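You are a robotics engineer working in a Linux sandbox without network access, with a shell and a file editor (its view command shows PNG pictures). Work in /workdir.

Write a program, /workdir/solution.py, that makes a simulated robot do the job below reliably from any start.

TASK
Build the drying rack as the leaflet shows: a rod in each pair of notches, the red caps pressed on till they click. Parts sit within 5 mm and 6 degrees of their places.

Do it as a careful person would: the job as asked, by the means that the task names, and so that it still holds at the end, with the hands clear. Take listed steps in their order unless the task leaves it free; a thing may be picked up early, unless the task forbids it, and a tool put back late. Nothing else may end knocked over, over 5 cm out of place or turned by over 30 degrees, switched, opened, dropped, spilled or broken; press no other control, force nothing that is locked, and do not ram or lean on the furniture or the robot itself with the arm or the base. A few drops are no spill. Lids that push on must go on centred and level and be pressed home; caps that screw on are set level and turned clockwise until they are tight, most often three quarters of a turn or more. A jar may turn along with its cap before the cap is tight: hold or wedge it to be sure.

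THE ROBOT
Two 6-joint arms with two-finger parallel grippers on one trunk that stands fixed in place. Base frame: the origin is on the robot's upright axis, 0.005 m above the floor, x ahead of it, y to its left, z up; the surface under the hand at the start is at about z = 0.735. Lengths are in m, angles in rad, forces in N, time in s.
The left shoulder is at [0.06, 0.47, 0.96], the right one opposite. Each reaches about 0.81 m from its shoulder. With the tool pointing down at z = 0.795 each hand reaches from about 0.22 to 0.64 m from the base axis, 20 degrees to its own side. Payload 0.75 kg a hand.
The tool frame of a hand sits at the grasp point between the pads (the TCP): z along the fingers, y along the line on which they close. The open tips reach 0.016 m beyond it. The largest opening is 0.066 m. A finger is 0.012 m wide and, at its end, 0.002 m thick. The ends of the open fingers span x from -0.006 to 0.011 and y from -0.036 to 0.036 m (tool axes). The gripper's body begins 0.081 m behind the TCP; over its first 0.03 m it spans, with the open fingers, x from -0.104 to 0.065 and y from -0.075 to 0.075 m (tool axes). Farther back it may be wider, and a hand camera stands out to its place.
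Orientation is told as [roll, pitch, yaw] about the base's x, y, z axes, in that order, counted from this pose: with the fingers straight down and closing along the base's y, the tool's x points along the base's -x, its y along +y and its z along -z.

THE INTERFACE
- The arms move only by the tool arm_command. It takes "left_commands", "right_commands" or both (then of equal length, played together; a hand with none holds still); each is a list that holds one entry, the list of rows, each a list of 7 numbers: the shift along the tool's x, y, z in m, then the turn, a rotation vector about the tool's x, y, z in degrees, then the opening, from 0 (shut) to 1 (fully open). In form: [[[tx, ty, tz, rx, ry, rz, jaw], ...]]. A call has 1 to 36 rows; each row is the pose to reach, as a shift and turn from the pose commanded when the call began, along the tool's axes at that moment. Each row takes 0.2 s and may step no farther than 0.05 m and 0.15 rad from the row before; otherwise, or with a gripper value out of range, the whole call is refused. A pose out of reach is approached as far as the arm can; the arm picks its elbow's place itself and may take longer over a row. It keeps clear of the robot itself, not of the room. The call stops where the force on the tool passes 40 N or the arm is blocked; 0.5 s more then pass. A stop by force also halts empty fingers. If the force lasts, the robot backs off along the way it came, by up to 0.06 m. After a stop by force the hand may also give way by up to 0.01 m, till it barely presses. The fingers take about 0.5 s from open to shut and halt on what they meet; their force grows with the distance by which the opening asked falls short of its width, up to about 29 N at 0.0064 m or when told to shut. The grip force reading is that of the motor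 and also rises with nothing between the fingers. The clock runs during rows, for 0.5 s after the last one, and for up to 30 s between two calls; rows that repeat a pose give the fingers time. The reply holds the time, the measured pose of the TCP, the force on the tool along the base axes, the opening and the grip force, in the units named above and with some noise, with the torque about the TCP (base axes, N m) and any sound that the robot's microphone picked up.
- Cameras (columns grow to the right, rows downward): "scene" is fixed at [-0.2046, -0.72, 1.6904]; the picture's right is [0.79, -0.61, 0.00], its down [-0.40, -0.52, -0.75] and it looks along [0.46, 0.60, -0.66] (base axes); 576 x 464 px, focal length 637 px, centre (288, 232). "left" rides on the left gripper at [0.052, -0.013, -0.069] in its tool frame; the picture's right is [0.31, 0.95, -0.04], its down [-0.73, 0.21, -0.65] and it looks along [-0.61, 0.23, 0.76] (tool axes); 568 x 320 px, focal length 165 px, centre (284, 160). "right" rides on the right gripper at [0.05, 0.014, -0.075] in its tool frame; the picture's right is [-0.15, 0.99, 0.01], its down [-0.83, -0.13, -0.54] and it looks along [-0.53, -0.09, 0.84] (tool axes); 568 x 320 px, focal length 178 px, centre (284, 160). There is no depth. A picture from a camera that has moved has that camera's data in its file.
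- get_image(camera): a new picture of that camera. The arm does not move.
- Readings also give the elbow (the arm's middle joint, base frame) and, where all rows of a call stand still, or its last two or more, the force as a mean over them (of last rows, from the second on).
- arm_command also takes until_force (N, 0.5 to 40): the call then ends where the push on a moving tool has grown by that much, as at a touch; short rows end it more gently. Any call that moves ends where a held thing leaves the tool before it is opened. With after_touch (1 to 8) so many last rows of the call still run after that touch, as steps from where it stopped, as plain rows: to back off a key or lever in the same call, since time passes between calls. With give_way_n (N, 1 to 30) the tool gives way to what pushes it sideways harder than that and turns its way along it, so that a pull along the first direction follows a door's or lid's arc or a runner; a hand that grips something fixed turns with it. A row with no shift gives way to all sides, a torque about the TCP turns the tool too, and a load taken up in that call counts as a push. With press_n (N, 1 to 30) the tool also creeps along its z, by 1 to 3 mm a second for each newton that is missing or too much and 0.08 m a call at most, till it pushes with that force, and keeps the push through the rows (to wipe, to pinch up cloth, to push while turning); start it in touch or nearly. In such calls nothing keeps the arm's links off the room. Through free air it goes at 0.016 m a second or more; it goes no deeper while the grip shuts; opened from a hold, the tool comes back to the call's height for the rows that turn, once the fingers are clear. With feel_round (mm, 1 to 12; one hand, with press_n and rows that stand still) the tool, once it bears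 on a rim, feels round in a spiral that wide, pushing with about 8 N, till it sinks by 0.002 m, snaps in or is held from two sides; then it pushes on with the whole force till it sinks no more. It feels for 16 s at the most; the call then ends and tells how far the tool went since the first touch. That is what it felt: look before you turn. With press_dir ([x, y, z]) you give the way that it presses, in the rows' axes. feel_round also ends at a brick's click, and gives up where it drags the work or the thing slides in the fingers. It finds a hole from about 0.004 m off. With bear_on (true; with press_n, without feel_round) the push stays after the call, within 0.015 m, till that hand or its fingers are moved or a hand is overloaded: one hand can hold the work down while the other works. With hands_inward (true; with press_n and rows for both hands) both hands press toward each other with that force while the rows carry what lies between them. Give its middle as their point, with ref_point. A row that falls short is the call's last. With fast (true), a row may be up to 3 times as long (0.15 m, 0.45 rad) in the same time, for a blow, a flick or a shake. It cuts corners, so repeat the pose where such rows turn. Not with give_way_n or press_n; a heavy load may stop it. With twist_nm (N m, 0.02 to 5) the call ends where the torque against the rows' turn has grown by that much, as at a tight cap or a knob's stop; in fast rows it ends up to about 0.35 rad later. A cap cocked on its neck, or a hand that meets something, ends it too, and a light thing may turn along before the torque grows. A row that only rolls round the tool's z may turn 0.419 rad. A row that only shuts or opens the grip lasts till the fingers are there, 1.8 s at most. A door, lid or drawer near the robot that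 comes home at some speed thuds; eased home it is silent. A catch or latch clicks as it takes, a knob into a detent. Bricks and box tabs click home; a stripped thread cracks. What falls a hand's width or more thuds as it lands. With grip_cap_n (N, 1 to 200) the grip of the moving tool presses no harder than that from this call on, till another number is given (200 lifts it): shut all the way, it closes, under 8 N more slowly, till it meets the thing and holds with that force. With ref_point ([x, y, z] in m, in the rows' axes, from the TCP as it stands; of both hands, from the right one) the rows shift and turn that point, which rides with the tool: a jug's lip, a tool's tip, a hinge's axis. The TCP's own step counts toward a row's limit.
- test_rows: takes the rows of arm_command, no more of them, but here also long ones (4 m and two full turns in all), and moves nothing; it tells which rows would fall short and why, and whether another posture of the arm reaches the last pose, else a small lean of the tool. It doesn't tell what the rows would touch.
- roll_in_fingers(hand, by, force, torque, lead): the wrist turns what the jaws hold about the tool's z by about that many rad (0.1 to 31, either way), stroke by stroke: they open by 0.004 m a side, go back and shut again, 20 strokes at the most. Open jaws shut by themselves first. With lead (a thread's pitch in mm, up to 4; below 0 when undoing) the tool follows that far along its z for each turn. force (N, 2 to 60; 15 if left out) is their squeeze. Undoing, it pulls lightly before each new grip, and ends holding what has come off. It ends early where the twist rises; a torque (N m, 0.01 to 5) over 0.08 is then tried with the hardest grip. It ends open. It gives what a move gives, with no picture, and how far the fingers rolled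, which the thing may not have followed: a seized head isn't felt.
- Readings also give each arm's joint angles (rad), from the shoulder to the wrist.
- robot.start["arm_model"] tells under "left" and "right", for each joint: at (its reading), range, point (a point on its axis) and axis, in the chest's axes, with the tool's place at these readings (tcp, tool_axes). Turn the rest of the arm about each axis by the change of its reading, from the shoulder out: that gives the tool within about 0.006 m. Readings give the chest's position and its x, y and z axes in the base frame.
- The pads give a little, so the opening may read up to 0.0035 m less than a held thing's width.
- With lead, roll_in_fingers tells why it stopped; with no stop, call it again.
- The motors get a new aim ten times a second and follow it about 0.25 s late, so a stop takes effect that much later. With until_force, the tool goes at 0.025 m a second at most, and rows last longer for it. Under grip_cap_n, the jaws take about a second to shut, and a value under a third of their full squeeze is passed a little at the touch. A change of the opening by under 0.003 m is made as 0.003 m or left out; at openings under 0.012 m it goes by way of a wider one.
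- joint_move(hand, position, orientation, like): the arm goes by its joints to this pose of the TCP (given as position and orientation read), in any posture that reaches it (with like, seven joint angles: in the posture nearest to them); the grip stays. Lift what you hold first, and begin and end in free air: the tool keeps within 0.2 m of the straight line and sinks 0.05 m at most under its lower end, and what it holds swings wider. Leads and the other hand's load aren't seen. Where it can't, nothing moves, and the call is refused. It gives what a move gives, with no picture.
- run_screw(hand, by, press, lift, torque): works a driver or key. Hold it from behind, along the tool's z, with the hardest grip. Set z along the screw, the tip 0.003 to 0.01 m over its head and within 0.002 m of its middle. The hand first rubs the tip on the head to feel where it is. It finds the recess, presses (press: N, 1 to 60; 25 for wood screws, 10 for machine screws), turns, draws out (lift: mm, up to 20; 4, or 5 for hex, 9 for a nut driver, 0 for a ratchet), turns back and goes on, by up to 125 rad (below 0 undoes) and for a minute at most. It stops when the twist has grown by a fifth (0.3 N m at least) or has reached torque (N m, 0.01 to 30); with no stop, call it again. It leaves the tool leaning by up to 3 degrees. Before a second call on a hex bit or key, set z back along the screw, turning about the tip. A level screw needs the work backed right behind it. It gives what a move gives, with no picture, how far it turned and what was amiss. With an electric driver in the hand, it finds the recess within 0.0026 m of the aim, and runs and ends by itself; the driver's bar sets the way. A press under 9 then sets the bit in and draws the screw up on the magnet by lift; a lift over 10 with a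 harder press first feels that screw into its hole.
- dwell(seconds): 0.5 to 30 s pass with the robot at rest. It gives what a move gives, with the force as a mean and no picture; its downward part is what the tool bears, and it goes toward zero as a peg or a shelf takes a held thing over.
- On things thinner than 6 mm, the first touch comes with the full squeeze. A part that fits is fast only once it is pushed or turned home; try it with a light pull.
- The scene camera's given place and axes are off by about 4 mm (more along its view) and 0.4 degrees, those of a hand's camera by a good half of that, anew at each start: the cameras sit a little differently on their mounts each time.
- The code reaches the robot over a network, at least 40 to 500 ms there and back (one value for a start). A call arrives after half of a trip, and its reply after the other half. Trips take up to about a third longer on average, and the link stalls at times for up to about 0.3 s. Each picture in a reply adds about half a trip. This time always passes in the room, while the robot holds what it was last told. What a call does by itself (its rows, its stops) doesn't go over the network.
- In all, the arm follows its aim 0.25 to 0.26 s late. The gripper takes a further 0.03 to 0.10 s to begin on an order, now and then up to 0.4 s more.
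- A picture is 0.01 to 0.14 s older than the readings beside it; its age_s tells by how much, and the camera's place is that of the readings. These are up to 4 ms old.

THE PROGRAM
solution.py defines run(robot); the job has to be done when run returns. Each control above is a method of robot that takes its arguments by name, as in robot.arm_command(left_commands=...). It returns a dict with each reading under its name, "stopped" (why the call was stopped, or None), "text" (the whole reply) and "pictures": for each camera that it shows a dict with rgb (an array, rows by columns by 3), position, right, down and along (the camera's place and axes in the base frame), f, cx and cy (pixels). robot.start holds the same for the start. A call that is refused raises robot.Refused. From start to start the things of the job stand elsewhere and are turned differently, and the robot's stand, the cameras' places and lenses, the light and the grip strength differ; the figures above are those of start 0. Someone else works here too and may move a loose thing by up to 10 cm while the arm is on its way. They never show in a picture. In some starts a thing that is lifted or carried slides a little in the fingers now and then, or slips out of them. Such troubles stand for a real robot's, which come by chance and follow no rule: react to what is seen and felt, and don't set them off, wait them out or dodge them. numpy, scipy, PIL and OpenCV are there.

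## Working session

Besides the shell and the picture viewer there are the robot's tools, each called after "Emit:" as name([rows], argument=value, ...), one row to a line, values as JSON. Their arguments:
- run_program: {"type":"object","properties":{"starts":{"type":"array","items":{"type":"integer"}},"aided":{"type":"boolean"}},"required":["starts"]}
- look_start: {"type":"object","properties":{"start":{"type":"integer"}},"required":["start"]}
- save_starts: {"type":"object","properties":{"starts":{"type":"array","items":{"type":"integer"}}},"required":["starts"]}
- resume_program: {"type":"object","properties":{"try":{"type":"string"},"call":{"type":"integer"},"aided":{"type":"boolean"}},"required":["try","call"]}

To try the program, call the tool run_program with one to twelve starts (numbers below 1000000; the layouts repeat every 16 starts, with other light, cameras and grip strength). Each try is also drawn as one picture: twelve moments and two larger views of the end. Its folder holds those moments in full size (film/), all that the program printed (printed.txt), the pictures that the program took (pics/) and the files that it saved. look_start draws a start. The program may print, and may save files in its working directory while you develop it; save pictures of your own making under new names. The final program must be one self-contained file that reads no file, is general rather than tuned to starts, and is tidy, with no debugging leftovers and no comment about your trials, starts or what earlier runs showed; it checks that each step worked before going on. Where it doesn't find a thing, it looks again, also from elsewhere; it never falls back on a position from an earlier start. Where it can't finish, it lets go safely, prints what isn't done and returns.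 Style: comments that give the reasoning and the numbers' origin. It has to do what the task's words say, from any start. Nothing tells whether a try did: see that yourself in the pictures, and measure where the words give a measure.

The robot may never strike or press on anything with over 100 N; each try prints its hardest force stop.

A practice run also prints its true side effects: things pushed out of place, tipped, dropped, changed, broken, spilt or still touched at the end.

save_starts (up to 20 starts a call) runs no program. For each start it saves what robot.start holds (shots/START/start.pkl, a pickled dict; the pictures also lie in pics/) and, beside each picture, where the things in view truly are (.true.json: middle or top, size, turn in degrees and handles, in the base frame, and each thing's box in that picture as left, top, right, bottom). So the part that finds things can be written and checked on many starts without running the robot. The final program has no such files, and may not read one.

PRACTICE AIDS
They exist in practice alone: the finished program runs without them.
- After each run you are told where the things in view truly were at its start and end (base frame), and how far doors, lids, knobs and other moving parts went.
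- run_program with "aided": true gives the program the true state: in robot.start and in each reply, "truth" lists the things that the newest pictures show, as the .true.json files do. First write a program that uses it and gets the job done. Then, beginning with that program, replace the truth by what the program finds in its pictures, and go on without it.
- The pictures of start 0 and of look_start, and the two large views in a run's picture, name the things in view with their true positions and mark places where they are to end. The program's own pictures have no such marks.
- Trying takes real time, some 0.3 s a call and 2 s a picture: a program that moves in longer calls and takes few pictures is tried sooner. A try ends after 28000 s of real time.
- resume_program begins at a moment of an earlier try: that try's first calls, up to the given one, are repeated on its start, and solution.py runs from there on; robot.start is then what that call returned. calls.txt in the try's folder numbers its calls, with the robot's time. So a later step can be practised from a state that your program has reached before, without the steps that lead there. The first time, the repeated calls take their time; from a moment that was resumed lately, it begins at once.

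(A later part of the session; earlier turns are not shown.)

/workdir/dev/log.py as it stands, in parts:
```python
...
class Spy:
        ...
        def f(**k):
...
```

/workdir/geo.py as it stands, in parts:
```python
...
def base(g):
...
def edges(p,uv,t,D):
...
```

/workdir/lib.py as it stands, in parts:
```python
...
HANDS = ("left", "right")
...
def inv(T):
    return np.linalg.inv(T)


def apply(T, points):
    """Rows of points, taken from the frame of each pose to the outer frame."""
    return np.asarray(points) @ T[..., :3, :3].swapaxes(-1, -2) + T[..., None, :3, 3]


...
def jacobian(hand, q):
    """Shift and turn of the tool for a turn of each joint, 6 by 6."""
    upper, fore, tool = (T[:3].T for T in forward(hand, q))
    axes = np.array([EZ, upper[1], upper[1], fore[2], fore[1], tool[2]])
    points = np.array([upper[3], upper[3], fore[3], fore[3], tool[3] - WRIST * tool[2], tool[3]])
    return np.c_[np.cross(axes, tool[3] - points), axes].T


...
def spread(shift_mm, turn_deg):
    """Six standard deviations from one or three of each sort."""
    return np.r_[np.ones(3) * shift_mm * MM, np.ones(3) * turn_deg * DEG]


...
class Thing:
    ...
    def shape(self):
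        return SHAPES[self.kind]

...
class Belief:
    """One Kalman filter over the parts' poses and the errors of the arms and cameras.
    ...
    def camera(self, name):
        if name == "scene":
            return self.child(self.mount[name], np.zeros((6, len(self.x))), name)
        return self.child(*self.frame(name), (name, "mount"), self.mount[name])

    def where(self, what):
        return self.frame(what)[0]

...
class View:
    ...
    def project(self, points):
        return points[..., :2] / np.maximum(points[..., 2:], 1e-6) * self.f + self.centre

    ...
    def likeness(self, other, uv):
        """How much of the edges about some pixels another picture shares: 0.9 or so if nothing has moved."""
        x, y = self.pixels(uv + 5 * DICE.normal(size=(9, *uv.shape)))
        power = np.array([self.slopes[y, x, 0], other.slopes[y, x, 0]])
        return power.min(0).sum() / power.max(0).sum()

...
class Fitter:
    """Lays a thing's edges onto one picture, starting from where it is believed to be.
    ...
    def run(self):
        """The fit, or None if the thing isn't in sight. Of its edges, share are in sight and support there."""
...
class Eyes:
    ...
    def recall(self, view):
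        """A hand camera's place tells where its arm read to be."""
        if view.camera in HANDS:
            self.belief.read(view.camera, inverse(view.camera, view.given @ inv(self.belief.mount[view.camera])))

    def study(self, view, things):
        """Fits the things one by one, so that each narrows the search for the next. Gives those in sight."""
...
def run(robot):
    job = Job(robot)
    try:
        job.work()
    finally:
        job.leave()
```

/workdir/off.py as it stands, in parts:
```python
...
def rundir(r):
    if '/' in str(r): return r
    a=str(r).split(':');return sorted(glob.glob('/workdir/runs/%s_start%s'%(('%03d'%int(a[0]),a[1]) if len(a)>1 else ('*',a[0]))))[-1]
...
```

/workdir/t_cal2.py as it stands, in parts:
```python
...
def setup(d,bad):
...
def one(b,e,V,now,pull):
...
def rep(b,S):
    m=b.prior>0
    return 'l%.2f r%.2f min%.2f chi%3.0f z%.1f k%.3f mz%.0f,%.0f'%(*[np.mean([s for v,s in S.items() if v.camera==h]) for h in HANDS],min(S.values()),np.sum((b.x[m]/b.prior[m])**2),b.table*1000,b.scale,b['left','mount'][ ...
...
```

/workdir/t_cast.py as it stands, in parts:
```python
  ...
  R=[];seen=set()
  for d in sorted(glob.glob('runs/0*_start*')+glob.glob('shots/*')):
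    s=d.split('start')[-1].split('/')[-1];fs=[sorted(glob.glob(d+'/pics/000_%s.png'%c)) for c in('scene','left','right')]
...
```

```bash
cd /workdir && cat src/f_*.py src/i_*.py
```

```text
# ---------------------------------------------------------------- moving

class Setback(Exception):
    """A step didn't work out. The job takes stock and tries again."""


class Room:
    """What one arm has to keep clear of, as things stand."""

    FAR = 0.04  # gaps wider than this aren't told apart

    def __init__(self, belief, hand, but=(), other_arm=True):
        self.belief, self.hand = belief, hand
        self.load = [belief.balls(thing, thing.local) for thing in belief.on(hand) if thing not in but]
        balls = [belief.balls(thing) for thing in belief.known() if thing.parent != hand and thing not in but]
        if other_arm:
            balls += [belief.arm_balls(OTHER[hand], q) for q in (None, *belief.bound_for[OTHER[hand]])]
        self.balls = np.concatenate([np.zeros((0, 4)), *balls])
        self.solids = TRUNK
        if belief.base.parent:
            self.solids = np.concatenate([TRUNK, belief.solids([belief.base])[:1], belief.leaflet])

    def gaps(self, q, opening=None):
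        """The least gap to anything, for each of some postures."""
        if len(q) > 300:  # in batches, to spare the memory
            return np.concatenate([self.gaps(half, opening) for half in np.array_split(q, 2)])
        links = [shifted(T, self.belief[self.hand, "stand"]) for T in forward(self.hand, np.atleast_2d(q))]
        opening = self.belief.opening[self.hand] if opening is None else opening
        upper_arm, from_shoulder = self.belief.limbs[self.hand][0].solid[None], inv(links[0])

        def to_own_arm(points):
            return np.minimum(outside(FOOT, points - SHOULDER[self.hand]),
                              outside(upper_arm, apply(from_shoulder, points)))

        # Over the shoulder's upright axis a pose no longer tells which way the arm faces. So the wrist stays
        # in front of that axis, as if a wall stood there, 30 mm out.
        wrist = apply(links[2], [-WRIST * EZ])[:, 0] - links[0][:, :3, 3]
        gaps = np.minimum(np.cross(wrist, links[0][:, :3, 1])[:, 2] - 0.03, self.FAR)
        for limb in self.belief.limbs[self.hand]:
            T = limb.frame(links, opening)
            margin = 0 if limb.finger else 0.004 if limb.link == 2 else 0.012
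            i, j = np.nonzero(norm(apply(T, [limb.middle]) - self.balls[:, :3]) < limb.radius + self.FAR)
            local = np.einsum("ni,nij->nj", self.balls[j, :3] - T[i, :3, 3], T[i, :3, :3])
            np.minimum.at(gaps, i, outside(limb.solid[None], local) - self.balls[j, 3] - margin)
            skin = apply(T, limb.skin)
            floor = self.belief.table + (0 if limb.finger else TRAY_RIM)  # only fingers go below the trays' rims
            gaps = np.minimum(gaps, np.minimum(outside(self.solids, skin), skin[..., 2] - floor).min(1) - margin)
            if limb.link == 2:
                gaps = np.minimum(gaps, to_own_arm(skin).min(1) - margin)
        for balls in self.load:
            centres = apply(links[2], balls[:, :3])
            over_trays = centres[..., 2] - self.belief.table - TRAY_RIM
            free = np.min([outside(self.solids, centres), over_trays, to_own_arm(centres)], 0)
            if len(self.balls):
                distance, nearest = cKDTree(self.balls[:, :3]).query(centres)
                free = np.minimum(free, distance - self.balls[nearest, 3])
            gaps = np.minimum(gaps, (free - balls[:, 3]).min(1))
        return gaps

    def route(self, start, goal):
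        """Postures to go through, straight in the joints, 25 mm clear of all but what is near at either end."""
        hand, ends = self.hand, np.array([start, goal])
        end_gaps, end_tools = self.gaps(ends), forward(hand, ends)[2]

        def clear(q):
            away = norm(forward(hand, q)[2][:, None, :3, 3] - end_tools[:, :3, 3])
            return self.gaps(q) > np.minimum((end_gaps - 0.3 * abs(end_gaps) - 0.002 + 0.1 * away).min(1), margin)

        def free(a, b):
            length = sweep(hand, a, b)
            return all(clear(np.linspace(a, b, int(length / spacing) + 3)).all() for spacing in (0.08, 0.012))

        # A tree of chance moves, mostly up and back along the fingers, grows from each end until the two meet.
        trees = [[start]], [[goal]]
        for turn, margin in enumerate(np.linspace(0.025, 0.01, 300)):
            tree, other = trees[turn % 2], trees[1 - turn % 2]
            near = min(other, key=lambda way: norm(way[-1] - tree[-1][-1]) * DICE.uniform(1, 1.5))
            if free(tree[-1][-1], near[-1]):
                way, short = (tree[-1] + near[::-1])[::-1 if turn % 2 else 1], [0]
                while short[-1] < len(way) - 1:
                    short.append(next(i for i in range(len(way) - 1, 0, -1)
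                                      if i == short[-1] + 1 or free(way[short[-1]], way[i])))
                return [way[i] for i in short]
            way = tree[DICE.integers(len(tree))]
            T = forward(hand, way[-1])[2]
            size, up, back = DICE.random((3, 24, 1))
            q = inverse(hand, shifted(T, 0.2 * size * (up * EZ - back * T[:3, 2] + 0.4 * DICE.normal(size=(24, 3)))))
            q += size * DICE.random((24, 1)) ** 2 * (near[-1] - q + 0.5 * DICE.normal(size=(24, 6)))
            q = q[in_range(q, 0.3) & in_workspace(forward(hand, q)[2]) & clear(q)]
            tree += itertools.islice((way + [via] for via in q[:4] if free(way[-1], via)), 1)
        raise Setback("no free way for the %s arm" % hand)

    def careful_route(self, start, goal):
        """A part may slip out of the fingers. So of many routes it takes a short, low one that stays over the table."""
        def risk(route):
            legs = zip(route, route[1:])
            q = np.concatenate([np.linspace(a, b, int(sweep(self.hand, a, b) / 0.02) + 1) for a, b in legs])
            middles = apply(forward(self.hand, q)[2], self.load[0][:, :3]).mean(1)
            tight = 20 * (self.FAR - self.gaps(q))  # a part that has slid needs more room
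            return np.sum(middles[:, 2] - self.belief.table + brink(self.belief, middles) + tight)

        routes = [self.route(start, goal)]
        with contextlib.suppress(Setback):
            while self.load and len(routes) < 12:
                routes.append(self.route(start, goal))
        return min(routes, key=risk) if self.load else routes[0]


def brink(belief, points):
    """How likely a part that falls from these points is to go off the table. It bounces for some 6 cm."""
    return (overhang(belief.borders(), points) + 0.06).clip(0) / 0.12


def in_workspace(tools):
    """Over the table and the robot's own plate: what stands elsewhere in the room isn't known."""
    return (abs(tools[..., 1, 3]) < 0.75) & (tools[..., 0, 3] > 0.1)


def sweep(hand, a, b):
    """About how far the gripper, or the end of a part in it, travels between two postures."""
    tools = forward(hand, np.linspace(a, b, 5))[2]
    return norm(np.diff(apply(tools, [0.12 * EX, -0.12 * EX, -WRIST * EZ]), axis=0)).max(1).sum()


class Arms:
    """Sends the commands, and makes up for the joints' sag and friction from the readings."""

    FULL_OPENING = 0.066
    # For each joint, from commanded against read angles: how far it droops for a metre of lever, how far it
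    # trails its command, by how much it wobbles while the arm moves, and its N m for each rad that it gives.
    DROOP = np.array([0, 2.0, 1.3, 3.0, 1.4, 0]) * DEG
    FRICTION = np.array([0.08, 0.8, 0.35, 0.18, 0.15, 0.1]) * DEG
    WOBBLE = np.array([0.06, 0.1, 0.15, 0.17, 0.17, 0.17]) * DEG
    STIFFNESS = np.array([1000, 250, 250, 70, 120, 10])

    def __init__(self, robot, belief):
        self.robot, self.belief = robot, belief
        self.take_in(robot.start)
        self.aim = {hand: self.read_pose(hand) for hand in HANDS}
        self.jaws = dict(belief.opening)
        self.trim = {hand: np.zeros((2, 6)) for hand in HANDS}  # learnt on the spot: more droop, more friction
        self.astray = set(HANDS)  # hands whose commanded pose isn't known exactly
        self.clicks = 0

    def read_pose(self, hand):
        R = Rotation.from_euler("xyz", self.reply[hand + "_orientation"]).as_matrix()
        return pose(self.reply[hand + "_position"], R @ np.diag([-1.0, 1, -1]))

    def take_in(self, reply):
        self.reply = reply
        for hand in HANDS:
            self.belief.read(hand, inverse(hand, self.read_pose(hand)))
            self.belief.opening[hand] = reply[hand + "_opening"]

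    def send(self, hand, poses, **options):
        """One call. Raises a Setback if it ended early."""
        steps = inv(self.aim[hand]) @ poses
        jaw = min(1, self.jaws[hand] / self.FULL_OPENING)
        rows = np.c_[steps[:, :3, 3], rotvec(steps[:, :3, :3]) / DEG, np.full(len(steps), jaw)].round(6)
        self.take_in(self.robot.arm_command(**{hand + "_commands": [rows.tolist()]}, **options))
        self.aim[hand] = poses[-1]
        self.clicks += any(sound in self.reply["text"].partition("heard")[2] for sound in ("click", "snap"))
        if self.reply["stopped"] or "out of reach" in self.reply["text"]:
            self.aim[hand] = self.read_pose(hand)
            self.astray.add(hand)
            raise Setback("the %s arm stopped: %s" % (hand, self.reply["stopped"] or "out of reach"))

    def anchor(self, hand):
        """Rows count from the commanded pose, which isn't told. A joint move to where the hand is makes it known."""
        position, orientation = (list(self.reply[hand + key]) for key in ("_position", "_orientation"))
        aim = self.read_pose(hand)
        try:
            self.take_in(self.robot.joint_move(hand=hand, position=position, orientation=orientation,
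                                               like=list(self.reply[hand + "_joint angles"])))
        except self.robot.Refused:
            return
        self.aim[hand] = aim
        self.astray.discard(hand)

    def play(self, hand, legs, speed=1.0):
        """Runs through legs of commanded postures, easing in and out of each, within the rows' limits."""
        poses = []
        for q in legs:
            tools = forward(hand, q)[2]
            turn = norm(rotvec(tools[1:, :3, :3] @ tools[:-1, :3, :3].swapaxes(1, 2)))
            rows = np.max([norm(np.diff(tools[:, :3, 3], axis=0)) / 0.046, turn / 0.14,
                           abs(np.diff(q, axis=0)).max(1) / 0.2], axis=0) / speed
            clock = np.r_[0, np.cumsum(rows + 1e-9)]
            n = int(clock[-1] + min(clock[-1], 1) + 1)
            shares = np.where(np.arange(n) % max(n - 1, 1), 1, 0.5)
            ticks = np.cumsum(shares) / shares.sum() * clock[-1]
            poses += list(forward(hand, np.stack([np.interp(ticks, clock, joint) for joint in q.T], -1))[2])
        while poses:
            # A rotation vector is ambiguous from half a turn on.
            turn = norm(rotvec((inv(self.aim[hand]) @ poses[:36])[:, :3, :3]))
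            n = np.argmax(np.r_[turn, 4] > 2.95)
            self.send(hand, np.array(poses[:n]))
            poses = poses[n:]

    def way(self, change):
        """Which way each joint has to be urged. One that is within its wobble of the goal is left to stick."""
        return np.sign(change) * np.minimum(1, (change / self.WOBBLE) ** 2)

    def command(self, hand, q, way, push=0.0):
        """The angles to ask for, so that the joints come to q and the tool bears straight down with push N."""
        droop, friction = self.trim[hand]
        lead = (self.DROOP - push / self.STIFFNESS) * jacobian(hand, q)[2] + droop + (self.FRICTION + friction) * way
        return (q + lead).clip(JOINT_LOW, JOINT_HIGH)

    def travel(self, hand, T):
        """Goes through free air to a tool pose, to within a few mm."""
        belief = self.belief
        goal = belief.reading_for(hand, T)
        route = Room(belief, hand).careful_route(belief.posture(hand), goal + belief.sag(hand, goal))
        if hand in self.astray:
            self.anchor(hand)
        self.trim[hand] *= 0.4
        commands = [inverse(hand, self.aim[hand])]
        commands += [self.command(hand, b - belief.sag(hand, b), self.way(b - a)) for a, b in zip(route, route[1:])]
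        self.play(hand, [np.linspace(a, b, 60) for a, b in zip(commands, commands[1:])], 0.8 if belief.on(hand) else 1)

    def step(self, hand, T, push=None):
        """A short, straight move. In free air, that is with no push given, it learns from how it lands."""
        belief, here = self.belief, self.belief.where(hand)
        whole = gap(here, T)
        n = int(max(norm(whole[:3]) / 0.015, norm(whole[3:]) / 0.06)) + 1
        q = np.array([belief.reading[hand]] + [belief.reading_for(hand, advanced(here, whole * (i + 1) / n))
                                               for i in range(n)])
        ways = self.way(np.diff(q, axis=0) * n)
        # A longer move first takes up the friction, or the joints would set off one after the other.
        rows = [(q[0], 0.8 * ways[0])] * (n > 1) + list(zip(q[1:], ways))
        poses = [self.aim[hand]]
        for angles, way in rows:
            stride = gap(poses[-1], forward(hand, self.command(hand, angles, way, push or 0))[2])
            parts = int(max(norm(stride[:3]) / 0.03, norm(stride[3:]) / 0.1)) + 1
            poses += [advanced(poses[-1], stride * (i + 1) / parts) for i in range(parts)]
        self.send(hand, np.array(poses[1:37]))
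        if push is None:
            # Left to itself the arm lands within 4 mm, and its friction reads as less than 9 N against that way.
            short = T[:3, 3] - belief.where(hand)[:3, 3]
            if norm(short) > 4 * MM and unit(short) @ self.reply[hand + "_wrist_force"] < -9:
                raise Setback("something is in the way of the %s hand" % hand)
            miss = (q[-1] - belief.reading[hand]).clip(-DEG, DEG)
            lesson = 0.85 * miss - 0.5 * miss.clip(-2 * self.WOBBLE, 2 * self.WOBBLE)
            self.trim[hand] = (self.trim[hand] + [0.75 * lesson, 0.25 * lesson * ways[-1]]).clip(-1.5 * DEG, 1.5 * DEG)

    def off(self, hand, T, points=((0, 0, 0),)):
        """How far some points of the tool's frame are from where the pose T has them. Height counts less."""
        return norm((apply(T, points) - apply(self.belief.where(hand), points)) * (1, 1, 0.35)).max()

    def settle(self, hand, T, within, points=((0, 0, 0),), tries=6):
        for _ in range(tries):
            if self.off(hand, T, points) > within:
                self.step(hand, T)

    def ease(self, hand):
        """Asks for no more than the pose that the arm has, so that it doesn't spring when it comes free."""
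        self.step(hand, self.belief.where(hand), 0)

    def grip(self, hand, opening):
        if opening != self.jaws[hand]:
            self.jaws[hand] = opening
            self.send(hand, self.aim[hand][None])


# ---------------------------------------------------------------- choosing grips

PAD = np.array([1.5, 0, 9.5]) * MM  # where on the pads a part is held: the tips then reach 6.5 mm past its middle
< truncated lines 271-281 >
...lf, belief, kind):
        shape = SHAPES[kind]
        across, down = rot(-90 * DEG * EY), rot(np.pi * EX)
        self.twins = pose(R=turns(EZ, np.arange(24) * np.pi / 12 if shape.is_round else [0, np.pi]))
        leans = range(-45, 46, 15)
        # Each spot: its place, how the tool stands to it, the leans, and by how many mm the grip may be shallower,
        # to keep the tips off the bare table or a tray's rim. Posts and rods are taken between their cradles.
        if kind == "post":
            spots = [((0, 0, s), across, range(-42, 43, 7), 3.2) for s in (61, 68, 112, 126)]
        elif kind == "rod":
            spots = [((0, 0, s), across, leans, 3.2) for s in (0, 32, 64)]
            self.twins = np.r_[self.twins, self.twins @ pose(R=down)]
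        elif kind == "cap":
            spots = [((0, 0, 12 + min(lean / 14, 3)), down, [lean], 3.5 - lean / 40) for lean in range(0, 90, 8)]
            spots += [((0, 0, 5), down, [134], 0)]  # for one that lies on its head
        else:  # from above, from the side and from below; the teeth are as high as the bar is wide
            spots = [((x, 0, 10.5), down, leans, 6.5 * (x < 70)) for x in (0, 36, 76)]
            spots += [((x, 0, 11), rot(90 * DEG * EX), leans, 0) for x in (-36, 0, 36)]
            spots += [((x, 0, 8), np.eye(3), (-30, 0, 30), 0) for x in (0, 76)]
        grips = []
        for spot, R, angles, shallower in spots:
            for lean, facing, rise in itertools.product(np.array(angles) * DEG, (0, np.pi), {0, shallower}):
                if not rise or kind == "cap" or abs(lean) < (1 if shape.is_round else 40) * DEG:
                    dip = 4 * abs(np.sin(lean)) * (rise > 6)  # a leaning fingertip reaches lower with its corner
                    place = (np.array(spot) * belief.scale - (rise + dip) * R[:, 2]) * MM
                    grips.append((pose(place, R @ rot(lean * EY) @ rot(facing * EZ)) @ pose(-PAD),
                                  0.3 * np.sin(lean) ** 2 + bool(rise) * (1.5 if shape.is_round else 0.2)))
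        self.width = shape.width * belief.scale
        self.opening = self.width + (0.013 if shape.paint == "wood" else 0.009)
        balls, edges = shape.balls * belief.scale, shape.edges[:, :3] * belief.scale
        grips = [grip for grip in grips if all(self.roomy(arm, grip[0], balls, edges) for arm in belief.limbs.values())]
        self.holds = np.array([H for H, _ in grips])
        lever = norm(apply(self.holds, [PAD])[:, 0] - balls[:, :3].mean(0))
        self.effort = np.array([cost for _, cost in grips]) + 5 * lever
        self.passing = np.array([self.shared(H).min(1) for H in self.holds])

    def roomy(self, arm, hold, balls, edges):
        """Whether only the pads touch a part that is held so."""
        links, edges = [hold] * 3, edges[abs(apply(inv(hold), edges)[:, 1]) > self.width / 2 + MM]
        for limb in (limb for limb in arm if limb.link == 2):
            body = placed(limb.solid[None], limb.frame(links, self.width - 0.008))
            gaps = outside(body, edges) - 0.002 if limb.finger else outside(body, balls[:, :3]) - balls[:, 3] - 0.007
            if np.any(gaps < 0):
                return False
        return True

    def shared(self, hold):
        """The cost of taking a part over from that hold, by each hold and twin. Hands best come from opposite sides."""
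        others = inv(hold) @ self.twins @ self.holds[:, None]
        balls = apply(others, GRIPPER[:, :3])
        gaps = (norm(balls[..., None, :] - GRIPPER[:, :3]) - GRIPPER[:, 3] - GRIPPER[:, 3:]).min((-1, -2))
        return np.where(gaps > 0.01, 2 + 0.4 * others[..., 2, 2] + np.exp(-gaps / 0.015), np.inf)


def way_out(belief, part):
    """Shifts that lift a part clear. One whose end lies under the robot's plate is first drawn out lengthwise."""
    balls = belief.balls(part)
    under = 0.215 - balls[:, 0].min()  # the plate reaches to 0.19 m
    along = unit((balls[balls[:, 0].argmax(), :3] - balls[balls[:, 0].argmin(), :3]) * (1, 1, 0) + 1e-4 * EX)
    if under < 0:
        return [0.025 * EZ, 0.06 * EZ]
    out = under * (along / along[0] if along[0] > 0.6 else EX)
    return [0.017 * EZ, out + 0.017 * EZ, out + 0.06 * EZ]


def jaw_gap(tools, opening, points):
    """How far some points are from the fingers' ends and from the space between them."""
    jaws = solid([(x * MM, side * (opening / 2 + y * MM), z * MM)
                  for z, *xs, _, y in FINGER[:3] for x in xs for side in (-1, 1)])
    nearest = points[np.argsort(norm(points - tools[:, :3, 3].mean(0)))[:150]]
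    return np.array([outside(jaws[None], local).min(initial=Room.FAR) for local in apply(inv(tools), nearest)])


def pinch_gap(belief, grips, part, tools):
    """How far the upper rails are from fingers that hold a cap. It is no wider than they are."""
    rails = [rail for rail in belief.on(belief.base) if rail.kind == "yellow rail" and part.kind == "cap"]
    edges = [apply(belief.where(rail), rail.shape.edges[:, :3] * belief.scale) for rail in rails]
    return jaw_gap(tools, grips.width - 3 * MM, np.concatenate(edges)) if rails else np.full(len(tools), Room.FAR)


def rate(belief, grips, hand, part, T, shifts, holds=None):
    """The cost of each hold and twin on a part at T: the hand comes and goes along its fingers, or with the shifts."""
    spare = 1.0 if holds is None else 0.5  # a hold that is already taken isn't given up for a hair's breadth
    tools = T @ grips.twins @ (grips.holds if holds is None else holds)[:, None]
    stations = [tools @ pose(-back * EZ) for back in (0, 0.02, STANDOFF)] + [shifted(tools, by) for by in shifts]
    q = inverse(hand, shifted(np.array(stations), -belief[hand, "stand"]))
    read = q - belief[hand, "zero"]
    balls = belief.balls(part, T)
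    tips = apply(tools, TIPS * (1, grips.opening / 2 + 0.002, 1))[..., 2].min(-1)
    floor = min((balls[:, 2] - balls[:, 3]).min(), belief.table + TRAY_FLOOR)
    ok = in_range(read, spare).all(0) & (abs(q - q[0]).max((0, -1)) < 0.9) & (tips > floor + 1.5 * MM * spare)
    gaps, room = np.full(ok.shape, Room.FAR), Room(belief, hand, [part], other_arm=False)
    least = (3 * spare - 2.5) * MM
    for postures in q:
        if ok.any():
            gaps[ok] = np.minimum(gaps[ok], room.gaps(postures[ok], grips.opening))
            ok &= gaps > least
    if ok.any():
        gaps[ok] = np.minimum(gaps[ok], pinch_gap(belief, grips, part, tools[ok]) - 3 * MM * spare)
        ok &= gaps > least
    # Tips below the trays' rims are a risk, and all the more where a rim was seen or they have met something.
    low = np.square((belief.table + TRAY_RIM - tips) / 0.005).clip(0, 1) * (tips < belief.table + TRAY_RIM)
    costs = 0.4 * strain(read).max(0) + 1.5 * np.exp(-gaps.clip(0) / 0.004) + (0.7 + 3 * len(part.snags)) * low
    if ok.any() and part.rims is not None:
        costs[ok] += (3 - jaw_gap(tools[ok], grips.opening, part.rims) / MM).clip(0) * (0.5 + low[ok])
    for snag in part.snags:
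        unlike = norm(tools[..., :3, 3] - snag[:3, 3]) + 0.02 * norm(np.cross(tools[..., :3, 1], snag[:3, 1]))
        costs += 1.5 * (unlike < 0.015)
    return np.where(ok, costs, np.inf)


def resting_place(belief, grips, part):
    """A pose to lay a held part down in: the one it came from, where it can't roll, or else a free spot near that."""
    rests = sized(np.array(part.shape.lying + part.shape.tumbled), belief.scale)
    solids, borders = belief.solids(belief.on("table")), belief.borders()
    for scatter in np.linspace(0, 0.5, 1500):
        x, y = (part.origin[:2, 3] + scatter * DICE.normal(size=2)).clip((0.25, -0.65), (0.72, 0.65))
        z = belief.table + 0.02 + min(scatter, 0.02)  # higher, if the part has slid and the tips stand out below it
        berth = pose((x, y, z), rot(8 * scatter * DICE.normal() * EZ) @ part.origin[:3, :3])
        for T in berth @ rests:
            balls = belief.balls(part, T)
            if overhang(borders, balls).max() < 0.015 and np.all(outside(solids, balls[:, :3]) > balls[:, 3] + 3 * MM):
                costs = rate(belief, grips, part.parent, part, T, [0.05 * EZ], inv(part.local)[None])[0]
                if costs.min() < 5 + 100 * scatter:
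                    return T @ grips.twins[costs.argmin()]
    raise Setback("no place to lay the %s down" % part.kind)


def best(costs):
    return np.unravel_index(np.argmin(costs), costs.shape)


class Plan:
    """The cheapest way to bring a part to a seat: which hand holds it how, and where it changes hands.

    stops are places where it may be set down on the way, to be taken anew.
    """

    def __init__(self, belief, grips, part, seat, stops=()):
        self.belief, self.grips, self.part, self.seat = belief, grips, part, seat
        # After a setback chance has a say, so that the same thing isn't tried again and again.
        effort = grips.effort + min(1.5, 0.4 * seat.setbacks) * DICE.random(len(grips.holds))
        at = {place: {hand: self.placing(hand, place).min(1) for hand in HANDS} for place in (seat, *stops)}
        self.onward = {seat: 0}                                  # the cost still to come from each place
        self.to_go = {hand: effort + np.inf for hand in HANDS}   # and from each hold
        for _ in range(4):
            self.to_go = {hand: effort + np.min([(grips.passing + self.to_go[OTHER[hand]]).min(1),
                                                 *(at[place][hand] + cost for place, cost in self.onward.items())], 0)
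                          for hand in HANDS}
            for stop in stops:
                self.onward[stop] = 1 + min((at[stop][hand] + self.to_go[hand]).min() for hand in HANDS)

    def placing(self, hand, seat, holds=None):
        """A hold is the better, the nearer its camera is to where the part goes in, and if it sees that place."""
        belief = self.belief
        T = seat.pose(belief, seat.rest)
        lifts = np.linspace(0, seat.hover - seat.rest, int(seat.hover / 0.04) + 2)[1:, None] * EZ
        tools = T @ (self.grips.holds if holds is None else holds)
        rays = apply(inv(tools), seat.points(belief, -0.01)) - belief.mount[hand][:3, 3]
        # The picture is clear from its upper edge to the fingertips.
        blind = np.all((rays[..., 0] > 0.15 * rays[..., 2]) | (rays[..., 0] < -0.5 * rays[..., 2]), 1)
        sight = (0.012 * norm(rays).max(1) + 0.001 * blind * (len(seat.mates) == 1)) / seat.leeway
        return rate(belief, self.grips, hand, self.part, T, lifts, holds) + sight[:, None]

    def picking(self):
        """Cost, hand and hold for taking the part up."""
        belief, grips, T, choices = self.belief, self.grips, self.belief.where(self.part), []
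        for hand in HANDS:
            costs = rate(belief, grips, hand, self.part, T, way_out(belief, self.part))
            # No hold takes a cap from its head to its post. It is laid on its side first.
            to_go = grips.effort if self.part.kind == "cap" and T[2, 2] < -0.7 else self.to_go[hand]
            costs += to_go[:, None] + min(0.6, 0.2 * self.seat.setbacks) * DICE.random(costs.shape)
            i, j = best(costs)
            choices.append((costs[i, j], hand, grips.twins[j] @ grips.holds[i]))
        return min(choices, key=lambda choice: choice[0])

    def setting(self):
        """Cost, place and the part's orientation for setting it down with the hold that it is in."""
        places = list(self.onward)
        costs = np.array([self.placing(self.part.parent, place, inv(self.part.local)[None])[0] + self.onward[place]
                          for place in places])
        i, j = best(costs)
        return costs[i, j], places[i], (places[i].pose(self.belief) @ self.grips.twins[j])[:3, :3]

    def pressing(self):
        """The hand, and its pose that sets the lowest edge of the fingertips on a cap, as steeply as can be."""
        belief, grips, choices = self.belief, self.grips, []
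        R = grips.holds[grips.holds[:, 2, 2] < 0, :3, :3]
        edge = TIPS.mean(0) - 5.5 * MM * (6 * R[:, 2, :1]).clip(-1, 1) * EX
        touches = pose(CAP_HEIGHT * MM * belief.scale * EZ, R) @ pose(-edge)
        for hand in HANDS:
            costs = rate(belief, grips, hand, self.part, self.seat.pose(belief), [self.seat.hover * EZ], touches)
            costs += 2 * R[:, 2, :1] ** 2 + 0.3 * self.seat.setbacks * DICE.random(costs.shape)
            i, j = best(costs)
            choices.append((costs[i, j], hand, grips.twins[j] @ touches[i]))
        cost, hand, touch = min(choices, key=lambda choice: choice[0])
        if cost == np.inf:
            raise Setback("no hand reaches the top of the cap")
        return hand, touch

    def passing(self):
        return self.grips.shared(inv(self.part.local)) + self.to_go[OTHER[self.part.parent]][:, None]

    def meeting(self):
        """Where the giving hand holds the part out, and the taking hand's hold: low, over the middle of the table."""
        belief, part, n = self.belief, self.part, 2500
        giver, taker = part.parent, OTHER[part.parent]
        costs = self.passing()
        i, j = np.unravel_index(np.argsort(costs, None)[:80], costs.shape)
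        holds = self.grips.twins[j] @ self.grips.holds[i]
        spots = DICE.uniform((0.3, -0.15, 0.08), (0.55, 0.15, 0.36), (n, 3)) + belief.table * EZ
        lean, roll = DICE.normal(size=(2, n, 3))
        R = axes_along(unit(spots - SHOULDER[giver]) - 0.3 * EZ + 0.5 * lean, roll)
        offers = pose(spots - R @ belief.balls(part, part.local)[:, :3].mean(0), R)
        q = inverse(giver, shifted(offers, -belief[giver, "stand"]))
        keep = np.flatnonzero(in_range(q - belief[giver, "zero"]))[:700]
        keep = keep[Room(belief, giver, other_arm=False).gaps(q[keep]) > 0.035]
        tools = {giver: offers[keep, None], taker: offers[keep, None] @ part.local @ holds}
        total = costs[i, j] + (2 * norm(spots[keep] - belief.middle(belief.base)) + 2 * brink(belief, spots[keep])
                               + 0.06 * abs(q[keep] - belief.posture(giver)).max(1))[:, None]
        for hand in HANDS:
            read = inverse(hand, np.array([tools[hand], tools[hand] @ pose(-STANDOFF * EZ)])) - belief[hand, "zero"]
            smooth = in_range(read).all(0) & (abs(read[0] - read[1]).max(-1) < 0.6)
            total = total + np.where(smooth, 0.5 * strain(read).max(0), np.inf)
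        room = Room(belief, taker, [part], other_arm=False)
        fixed = room.balls
        for a, b in zip(*np.unravel_index(np.argsort(total, None)[:300], total.shape)):
            way = inverse(taker, np.array([tools[taker][a, b] @ pose(-back * EZ) for back in (0, STANDOFF)]))
            room.balls = fixed
            if total[a, b] < np.inf and room.gaps(way, Arms.FULL_OPENING).min() > 0.03:
                room.balls = belief.arm_balls(giver, q[keep[a]])
                if room.gaps(way, self.grips.opening).min() > 0.012:
                    return offers[keep[a]], holds[b]
        raise Setback("no room to pass the %s from hand to hand" % part.kind)
```

```bash
cd /workdir && grep -n "left the tool" runs/033_start203/log.txt; grep -n "SETBACK" runs/033_start20[356]/log.txt; cat t_lens2.py; cat t_202.py
```

```text
424:[ 370   578] TEXT arm_command right joints allow a turn about the tool's z of: [1.047, -4.887] | stopped in row 1 (right hand): the held thing left the tool; the commanded pose is now the measured one
425:[ 370   578] SETBACK in step the right arm stopped: stopped in row 1 (right hand): the held thing left the tool; the commanded pose is now the measured one
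812:[ 724  1088] TEXT arm_command right joints allow a turn about the tool's z of: [5.236, -0.698] | stopped in row 1 (right hand): the held thing left the tool; the commanded pose is now the measured one
813:[ 724  1088] SETBACK in step the right arm stopped: stopped in row 1 (right hand): the held thing left the tool; the commanded pose is now the measured one
runs/033_start203/log.txt:425:[ 370   578] SETBACK in step the right arm stopped: stopped in row 1 (right hand): the held thing left the tool; the commanded pose is now the measured one
runs/033_start203/log.txt:813:[ 724  1088] SETBACK in step the right arm stopped: stopped in row 1 (right hand): the held thing left the tool; the commanded pose is now the measured one
runs/033_start205/log.txt:1038:[ 932  1253] SETBACK in take the cap isn't where it was seen
runs/033_start205/log.txt:1127:[1005  1369] SETBACK in fill a cap had to be searched for
from t_cal2 import *
P0=View.project
def proj(self,p):
    n=p[..., :2] / np.maximum(p[..., 2:], 1e-6);k,k1=LENS if self.camera==CAM else (1,0)
    r2=np.minimum((n**2).sum(-1,keepdims=True),5)
    return n*k*(1+k1*r2)*self.f+self.centre
View.project=proj
d=rundir(sys.argv[1]);CAM='right';play=Belief.PLAY.copy()
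for k,k1,pl in((1,0,1),(.98,0,1),(.96,0,1),(.94,0,1),(1,-.01,1),(1,-.025,1),(1,.015,1),(1,0,3),(1,0,8)):
    LENS=k,k1;Belief.PLAY=play*pl
    b,e,V,now=setup(d,0)
    for h in HANDS: b.prior[b.slot[h,'play']]=Belief.PLAY
    S=one(b,e,V,now,1)
    for i in range(3): S=one(b,e,sorted(V,key=lambda v:-S[v]),now,1)
    print(k,k1,pl,rep(b,S),np.array([S[v] for v in V if v.camera=='right']),flush=True)
LENS=1,0;Belief.PLAY=play
b,e,V,now=setup(d,0);S=one(b,e,V,now,1);x0=b.x.copy();L=b.base.local.copy();T=[]
for v in V[7:13]:
    b.x=x0.copy();b.base.local=L;e.recall(v);b.P=np.diag(b.prior**2);b.P[0,0]=1e-6;b.unsettle(b.base,4)
    f=max((Fitter(b,v,b.base).run() for _ in range(8)),key=lambda f:f.support);b.learn(*f.update)
    print(b.reading['right'],'%.2f'%f.support)
    T.append(cv2.resize(label(overlay(b,v,2,[b.base]),'%.2f'%f.support),(1000,563),interpolation=cv2.INTER_NEAREST))
cv2.imwrite('tmp/a.png',np.vstack([np.hstack(T[i:i+2]) for i in (0,4)]))
from off import *
bf,_=load('33:202',16);T=[]
for n in range(9,15):
    b0,v=load('33:202',n);bf.read('right',b0.reading['right']);bf.read('left',b0.reading['left']);bf.opening=b0.opening
    T.append(cv2.resize(label(overlay(bf,v,2,[bf.base]),n),(1000,563),interpolation=cv2.INTER_NEAREST))
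cv2.imwrite('tmp/a.png',np.vstack([np.hstack(T[i:i+2]) for i in (0,2,4)]))
def show(b):
    print('table %.4f scale %.4f'%(b.table,b.scale),b['scene']/spread(1,1))
    for h in HANDS: print(' ',h,'zero',b[h,'zero']/DEG,'sag',b[h,'sag']/DEG,'stand',b[h,'stand']/MM,'mount',b[h,'mount']/spread(1,1))
    m=b.prior>0;print('  chi2',np.sum((b.x[m]/b.prior[m])**2),m.sum())
show(bf);j,b=job('33:202',279);show(b)
for s in (203,205,206): show(job('33:%d'%s)[1])
p=b.things[18];g=j.grips['post'];seat=j.seats[3];pl=Plan(b,g,p,seat)
print(b.balls(p)[[0,-1]]*1000)
for h in HANDS:
    c=rate(b,g,h,p,b.where(p),way_out(b,p));print(h,(c<np.inf).any(1).sum(),(pl.to_go[h]<np.inf).sum(),(pl.placing(h,seat)<np.inf).any(1).sum(),len(c))
```

```bash
cd /workdir && ./lg 33 203 358 378; echo ------; ./lg 33 203 712 732
```

```text
359 travel r take [43.4 -26.6 83.3] q [.6 .5 1.7 -.4 1.1 1.9] off 2.7
360 see v106 right  teal1 .84/933(.4,.7)
362 step r z53.6 off [-.1 -1.1 1.8 .3 .1 -.1]  F [.9 1.2 1.8] o29.9
363 see v107 right  teal1 .80/1118(.4,.1)
364 step r z38.7 off [-.2 -.2 .5 .1 -.2 0]  F [.4 .1 1.0] o29.9
365 step r z33.3 off [.5 -1.3 .2 .1 -.4 0]  F [-.8 -.2 1.7] o29.9
366 step r z33.6 off [-1.1 -.4 -.2 -.1 .1 -.1]  F [1.7 1.9 -1.4] o29.9
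367 step r z33.3 off [-.2 0 .1 0 0 .1]  F [1.0 1.4 -1.2] o29.9
368 took o20.1 grip 33.6
369 step r z57.1 off [0 .2 1.2 0 .2 0]  F [.6 -.6 -1.4] o20.9
370 TEXT arm_command  stopped in row 1 (right hand): the held thing left the tool; the commanded pose is now the measured one
370 SETBACK in step the right arm stopped: stopped in row 1 (right hand): the held thing left the tool; the commanded pose is now the measured one
370 STOCK
370 FORGET teal1
373 travel r stand_aside [41.5 -47.4 102.2] q [0 0 1.7 -.1 1.5 1.9] off 2.8
374 see v108 scene  base0 .86/992(.3,0)
374 see v108 scene  teal2 .62/481(1.2,.1) yell3 .75/428(1.2,.1) yell4 .76/423(1.2,.2) cap5 .86/65(1.2,.1) cap6 .84/64(1.2,.1) cap7 .89/66(1.3,.1) cap8 .79/65(1.1,0) rod9 
374 find v108 teal rail  left [1.5 1.5 1.5] 2.6s
375 travel r vantage [47.6 -30.6 83.3] q [.4 .5 1.7 -.1 1.0 1.5] off 2.0
377 see v109 right  yell3 .81/988(.5,.1) yell4 .79/880(.5,.1) cap5 .87/102(.3,.1) cap6 .83/103(.3,.1) cap7 .80/94(.5,.1)
377 find v109 teal rail teal1[45.2 -30.9 76.4] z[0 0 1.0] left [] 1.3s
377 SEEK 3 missing []
377 SEAT 5 teal rail [42.7 11.6 84.8] base [458.4 1.4 746.7] 105.2 scale .9423
377 TAKE right teal1 at[34  0 16] z[ . -. -1.] x[-1. -.  .] toolz [0 0 -1.0]
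------
713 step r z37.5 off [.6 .1 2.7 -.1 -.4 .2]  F [1.6 -.3 .9] o29.9
714 see v216 right  yell4 .70/504(.6,.1)
715 step r z36.7 off [1.8 -.6 3.5 0 -.4 0]  F [.4 1.4 -2.1] o29.9
716 step r z38.0 off [1.2 -.4 2.2 0 -.4 -.2]  F [.1 -.8 -.3] o29.9
717 step r z40.2 off [-.8 .1 0 -.1 .3 0]  F [5.0 -.3 -1.9] o29.9
718 step r z28.0 off [1.3 1.5 .2 -.1 0 0]  F [.9 -.4 1.0] o29.9
719 step r z24.8 off [0 2.0 -.8 -.1 -.2 .1]  F [-.7 -1.5 3.4] o29.9
720 step r z24.6 off [-.1 1.9 -.6 -.1 -.2 .2]  F [2.0 -.6 4.0] o30.3
721 step r z24.6 off [-.1 1.9 -.6 -.1 -.2 .3]  F [1.7 -2.5 3.0] o30.1
722 took o19.7 grip 33.3
723 step r z50.8 off [-.9 -2.4 -1.0 .3 .5 -.2]  F [4.2 -.4 -1.6] o9.5
724 TEXT arm_command  stopped in row 1 (right hand): the held thing left the tool; the commanded pose is now the measured one
724 SETBACK in step the right arm stopped: stopped in row 1 (right hand): the held thing left the tool; the commanded pose is now the measured one
724 STOCK
724 FORGET yell4
727 travel r stand_aside [53.9 -59.6 98.7] q [-.2 .5 1.1 -.1 1.6 -2.3] off 2.5
728 see v217 scene  base0 .82/788(.3,.1)
728 see v217 scene  teal1 .59/411(.4,.2) teal2 .60/297(.5,0) yell3 .68/514(.6,0) cap5 .86/65(3.4,.5) cap6 .79/64(3.3,.3) cap7 .87/66(3.6,.2) cap8 .81/65(3.2,.4) rod9 .77/
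728 find v217 yellow rail  left [1.5 1.6] 2.4s
729 travel r vantage [46.9 -30.3 85.7] q [.6 .4 1.8 -.6 .8 -1.4] off 1.3
731 see v218 right  cap5 .83/176(2.4,.7) cap6 .87/163(1.9,.1) cap7 .93/103(.2,.6) cap8 .88/133(.7,.3) post17 .94/59(.4,.1)
731 find v218 yellow rail yell4[48.9 -29.3 76.4] z[0 0 1.0] left [] 2.2s
731 SEEK 3 missing []
731 SEAT 11 yellow rail [42.8 11.6 92.3] base [458.2 1.6 746.5] 105.2 scale .9422
731 TAKE right yell4 at[-71   0  10] z[ .7  .  -.7] x[-.7  .  -.7] toolz [-.3 .7 -.7]
732 travel r take [53.4 -40.0 81.0] q [-.1 .9 1.2 .6 1.5 -2.3] off 3.6
```

```bash
cd /workdir; cat > t_play.py <<'E'
from t_cal2 import *
play=Belief.PLAY.copy()
for r in sys.argv[1:]:
    d=rundir(r);Belief.PLAY=play*8
    b,e,V,now=setup(d,0)
    for h in HANDS: b.prior[b.slot[h,'play']]=Belief.PLAY
    S=one(b,e,V,now,1)
    for i in range(2): S=one(b,e,sorted(V,key=lambda v:-S[v]),now,1)
    print(r,rep(b,S))
    for v in V:
        if v.camera in HANDS:
            x,P,L=b.x.copy(),b.P.copy(),b.base.local.copy()
            e.recall(v);f=e.study(v,[b.base])[b.base]
            q=b.reading[v.camera]
            print(' ',v.camera[0],'%.2f %4d %.2f'%(f.support,f.length,f.share),'q',q,'lever',jacobian(v.camera,q)[2][1:5],'play',b[v.camera,'play']/spread(1,1))
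            b.x,b.P,b.base.local=x,P,L;b.reading=dict(now)
E
OMP_NUM_THREADS=1 python t_play.py 33:202 33:205
```

```text
33:202 l0.71 r0.60 min0.50 chi 17 z729.8 k0.988 mz-4,1
  l 0.72 1195 0.99 q [-0.23  0.54  1.82 -1.33  0.71 -2.35] lever [-0.5  -0.3  -0.09  0.07] play [ 3.37  1.33 -3.89  0.82 -0.44  0.07]
  l 0.61 1556 0.96 q [-1.2   0.81  1.37  1.04  1.17 -2.09] lever [-0.52 -0.26  0.13  0.07] play [ 1.16 -0.55 -1.58 -0.91  0.83 -0.05]
  l 0.75 1424 0.88 q [-0.93  0.54  1.83  1.58  0.29 -2.06] lever [-0.55 -0.35  0.04  0.04] play [ 1.12 -1.23 -0.57 -0.81  0.36 -0.01]
  l 0.71 1367 0.90 q [-0.46  0.54  2.07 -2.07  0.74  2.37] lever [-0.49 -0.28 -0.06  0.15] play [ 0.04 -0.16 -0.74 -0.    0.52 -0.13]
  l 0.67 1199 0.92 q [-0.16  1.15  0.75 -1.09  1.59  2.31] lever [-0.55 -0.25 -0.17  0.07] play [-0.48 -3.37 -0.95  0.24  0.81 -0.16]
  l 0.79 1434 0.88 q [-1.11  0.88  1.26  1.37  1.05  2.37] lever [-0.59 -0.32  0.14  0.08] play [ 0.89  0.3  -1.58 -0.05 -0.34  0.07]
  r 0.67 1246 0.86 q [0.4  1.07 0.99 1.38 1.1  2.12] lever [-0.62 -0.33  0.15  0.07] play [ 0.2   1.54  1.02  1.35  0.09 -0.09]
  r 0.55 1211 0.80 q [ 1.22  0.84  1.35 -1.34  0.81  2.16] lever [-0.6  -0.34 -0.12  0.06] play [-3.36  0.85 -1.02 -0.02  1.36  0.03]
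  r 0.59  866 0.60 q [ 0.91  0.6   1.81 -2.13  0.4   2.35] lever [-0.57 -0.36 -0.04  0.12] play [-1.53 -0.35  1.52 -0.47  1.01  0.7 ]
  r 0.61 1134 0.87 q [ 0.92  0.49  1.88 -1.47  0.28  0.41] lever [-0.53 -0.34 -0.04  0.03] play [ 1.35 -0.15  0.67 -0.09 -0.36 -0.06]
  r 0.69 1546 0.92 q [ 0.81  0.62  1.37 -0.06  0.65 -1.37] lever [-0.59 -0.37 -0.01 -0.1 ] play [ 2.08  0.92  0.69 -0.07 -1.24 -0.09]
  r 0.51 1515 0.97 q [ 0.39  1.08  0.82  0.96  1.3  -2.01] lever [-0.59 -0.3   0.15  0.03] play [ 0.28 -0.44  1.43 -0.7  -0.13 -0.39]
33:205 l0.71 r0.86 min0.58 chi  7 z743.0 k0.983 mz-2,-0
  l 0.80 1512 0.83 q [-0.31  0.84  1.44 -1.53  0.96 -0.02] lever [-0.57 -0.31 -0.12  0.1 ] play [ 0.72  0.05 -0.19  0.29  0.13  0.28]
  l 0.63 1412 0.90 q [-1.08  0.76  1.52  1.4   0.67 -1.99] lever [-0.58 -0.33  0.09  0.06] play [ 0.71 -1.61 -0.12 -0.3   0.57 -0.41]
  l 0.58 1857 0.98 q [-1.1   1.04  0.94  1.11  1.06 -1.72] lever [-0.62 -0.33  0.14  0.03] play [ 1.38  0.01  0.53 -0.03  0.08 -0.03]
  l 0.71 1115 0.96 q [-0.19  1.06  0.87 -1.09  1.25 -2.46] lever [-0.6  -0.31 -0.16  0.04] play [ 0.36  0.04 -1.64  0.19  0.28  0.34]
  l 0.77 1122 0.85 q [-0.36  0.61  1.77 -1.63  0.57 -2.42] lever [-0.55 -0.33 -0.07  0.09] play [ 0.43 -1.05 -0.34 -0.1   0.41  0.24]
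  l 0.74 1429 0.78 q [-1.04  0.87  1.38  1.65  0.83  1.89] lever [-0.61 -0.35  0.12  0.1 ] play [-0.08 -0.34 -0.08  0.12  0.07 -0.09]
  r 0.83 1154 0.94 q [ 1.07  0.62  1.85 -1.68  0.64  0.9 ] lever [-0.52 -0.3  -0.07  0.11] play [-0.62  0.99 -0.59  0.26  0.15  0.09]
  r 0.94 1228 0.80 q [ 1.1   0.96  0.97 -0.99  1.25 -0.5 ] lever [-0.58 -0.3  -0.15  0.03] play [-1.05 -0.59 -1.17 -0.02  0.25 -0.03]
  r 0.75 1395 0.89 q [ 0.87  0.57  1.51 -0.1   0.5   0.08] lever [-0.58 -0.37 -0.01 -0.11] play [ 0.3   0.55  0.17  0.15  0.12 -0.02]
  r 0.90 1346 0.95 q [0.32 0.86 1.08 0.98 0.97 2.18] lever [-0.62 -0.35  0.13  0.  ] play [-0.1   1.06 -0.33  0.16 -0.05 -0.12]
  r 0.92 1243 0.66 q [ 0.85  0.96  0.81 -0.33  0.73  2.72] lever [-0.7  -0.42 -0.04 -0.11] play [-0.13  0.72 -0.    0.35  0.18  0.31]
  r 0.82 1014 0.79 q [ 0.32  0.86  1.24  1.38  1.22 -0.05] lever [-0.57 -0.3   0.16  0.08] play [-0.38 -1.04 -0.76  0.03  0.16 -0.05]
```

```bash
cd /workdir && ls -d runs/0*_start* | awk -F'[/_]' '{print $2}' | uniq -c | tail -14; cat > t_ml.py <<'E'
from t_cal2 import *
play=Belief.PLAY.copy();out={};seen=set()
ds=[]
for d in sorted(glob.glob('runs/0*_start*'))[::-1]:
    s=d.split('start')[-1]
    if s not in seen and int(d[5:8])>=22: ds.append(d);seen.add(s)
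for d in ds[int(sys.argv[1])::2]:
  try:
    Belief.PLAY=play*6
    b,e,V,now=setup(d,0)
    for h in HANDS: b.prior[b.slot[h,'play']]=Belief.PLAY
    S=one(b,e,V,now,1)
    S=one(b,e,sorted(V,key=lambda v:-S[v]),now,1)
    pts=apply(b.where(b.base),b.base.shape.edges[:,:3]*b.scale)
    like=V[0].likeness(V[-1],V[0].project(apply(inv(b.camera('scene')[0]),pts)))
    rows=[]
    for v in V:
        x,P,L=b.x.copy(),b.P.copy(),b.base.local.copy()
        e.recall(v);f=e.study(v,[b.base]).get(b.base)
        if f:
            x1=b.x.copy();b.x=x.copy();b.base.local=L;b.P=P.copy()
            if v.camera in HANDS: s=b.slot[v.camera,'play'];b.x[s]=x1[s];b.P[s]=b.P[:,s]=0;b.P[s,s]=np.diag(play**2)
            f=Fitter(b,v,b.base).run()
            rows.append((v.camera,b.reading.get(v.camera),b.x.copy(),f.update,f.support))
        b.x,b.P,b.base.local=x,P,L;b.reading=dict(now)
    out[d]=rows,like
  except Exception as ex: print(d,repr(ex))
pickle.dump(out,open('tmp/ml%s.pkl'%sys.argv[1],'wb'));print(len(out))
E
export OMP_NUM_THREADS=1; (timeout 560 python t_ml.py 0 & timeout 560 python t_ml.py 1; wait)
```

```text
      8 019
      1 020
      8 021
      8 023
      8 024
      8 025
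      8 026
      1 027
      1 028
      8 029
      1 030
      8 031
      8 032
      4 033
runs/032_start201 FileNotFoundError(2, 'No such file or directory')
runs/032_start199 FileNotFoundError(2, 'No such file or directory')
runs/031_start197 FileNotFoundError(2, 'No such file or directory')
runs/031_start195 FileNotFoundError(2, 'No such file or directory')
runs/031_start193 FileNotFoundError(2, 'No such file or directory')
runs/031_start191 FileNotFoundError(2, 'No such file or directory')
runs/029_start190 FileNotFoundError(2, 'No such file or directory')
runs/029_start187 FileNotFoundError(2, 'No such file or directory')
runs/029_start185 FileNotFoundError(2, 'No such file or directory')
runs/029_start176 FileNotFoundError(2, 'No such file or directory')
runs/026_start182 FileNotFoundError(2, 'No such file or directory')
runs/026_start180 FileNotFoundError(2, 'No such file or directory')
runs/026_start178 FileNotFoundError(2, 'No such file or directory')
runs/025_start175 FileNotFoundError(2, 'No such file or directory')
runs/025_start173 FileNotFoundError(2, 'No such file or directory')
runs/025_start171 FileNotFoundError(2, 'No such file or directory')
runs/025_start169 FileNotFoundError(2, 'No such file or directory')
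runs/024_start167 IndexError('list index out of range')
runs/024_start165 IndexError('list index out of range')
runs/024_start163 IndexError('list index out of range')
runs/024_start161 IndexError('list index out of range')
runs/023_start158 IndexError('list index out of range')
runs/023_start156 IndexError('list index out of range')
runs/023_start150 IndexError('list index out of range')
runs/023_start146 IndexError('list index out of range')
2
runs/032_start204 FileNotFoundError(2, 'No such file or directory')
runs/032_start200 FileNotFoundError(2, 'No such file or directory')
runs/031_start198 FileNotFoundError(2, 'No such file or directory')
runs/031_start196 FileNotFoundError(2, 'No such file or directory')
runs/031_start194 FileNotFoundError(2, 'No such file or directory')
runs/031_start192 FileNotFoundError(2, 'No such file or directory')
runs/029_start189 FileNotFoundError(2, 'No such file or directory')
runs/029_start186 FileNotFoundError(2, 'No such file or directory')
runs/029_start184 FileNotFoundError(2, 'No such file or directory')
runs/026_start183 FileNotFoundError(2, 'No such file or directory')
runs/026_start181 FileNotFoundError(2, 'No such file or directory')
runs/026_start179 FileNotFoundError(2, 'No such file or directory')
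runs/026_start177 FileNotFoundError(2, 'No such file or directory')
runs/025_start174 FileNotFoundError(2, 'No such file or directory')
runs/025_start172 FileNotFoundError(2, 'No such file or directory')
runs/025_start170 FileNotFoundError(2, 'No such file or directory')
runs/025_start168 FileNotFoundError(2, 'No such file or directory')
runs/024_start166 IndexError('list index out of range')
runs/024_start164 IndexError('list index out of range')
runs/024_start162 IndexError('list index out of range')
runs/024_start160 IndexError('list index out of range')
runs/023_start157 IndexError('list index out of range')
runs/023_start152 IndexError('list index out of range')
runs/023_start149 IndexError('list index out of range')
runs/023_start144 IndexError('list index out of range')
3
```

```bash
cd /workdir && ls runs/032_start201; ls runs/032_start201/pics | head -12; ls runs/024_start167 | grep -v pkl;  ls runs/024_start167/*.pkl | wc -l; ls runs/024_start167/pics | head; df -h . | tail -1; cat runs/032_start201/pics/000_left.json
```

```text
calls.txt
film
film.png
pics
printed.txt
solution.py
000_left.json
000_left.png
000_right.json
000_right.png
000_scene.json
000_scene.png
001_left.json
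001_left.png
002_right.json
002_right.png
003_scene.json
003_scene.png
calls.txt
film
film.png
log.txt
printed.txt
solution.py
387
/dev/vda        252G   19G   63G  23% /
{"position": [0.2673, 0.1593, 1.1303], "right": [-0.2247, 0.9685, 0.1075], "down": [0.8272, 0.1312, 0.5464], "along": [0.5151, 0.2117, -0.8306], "f": 155.0, "cx": 284.0, "cy": 160.0, "age_s": 0.045}ls: cannot access 'runs/024_start167/pics': No such file or directory
```

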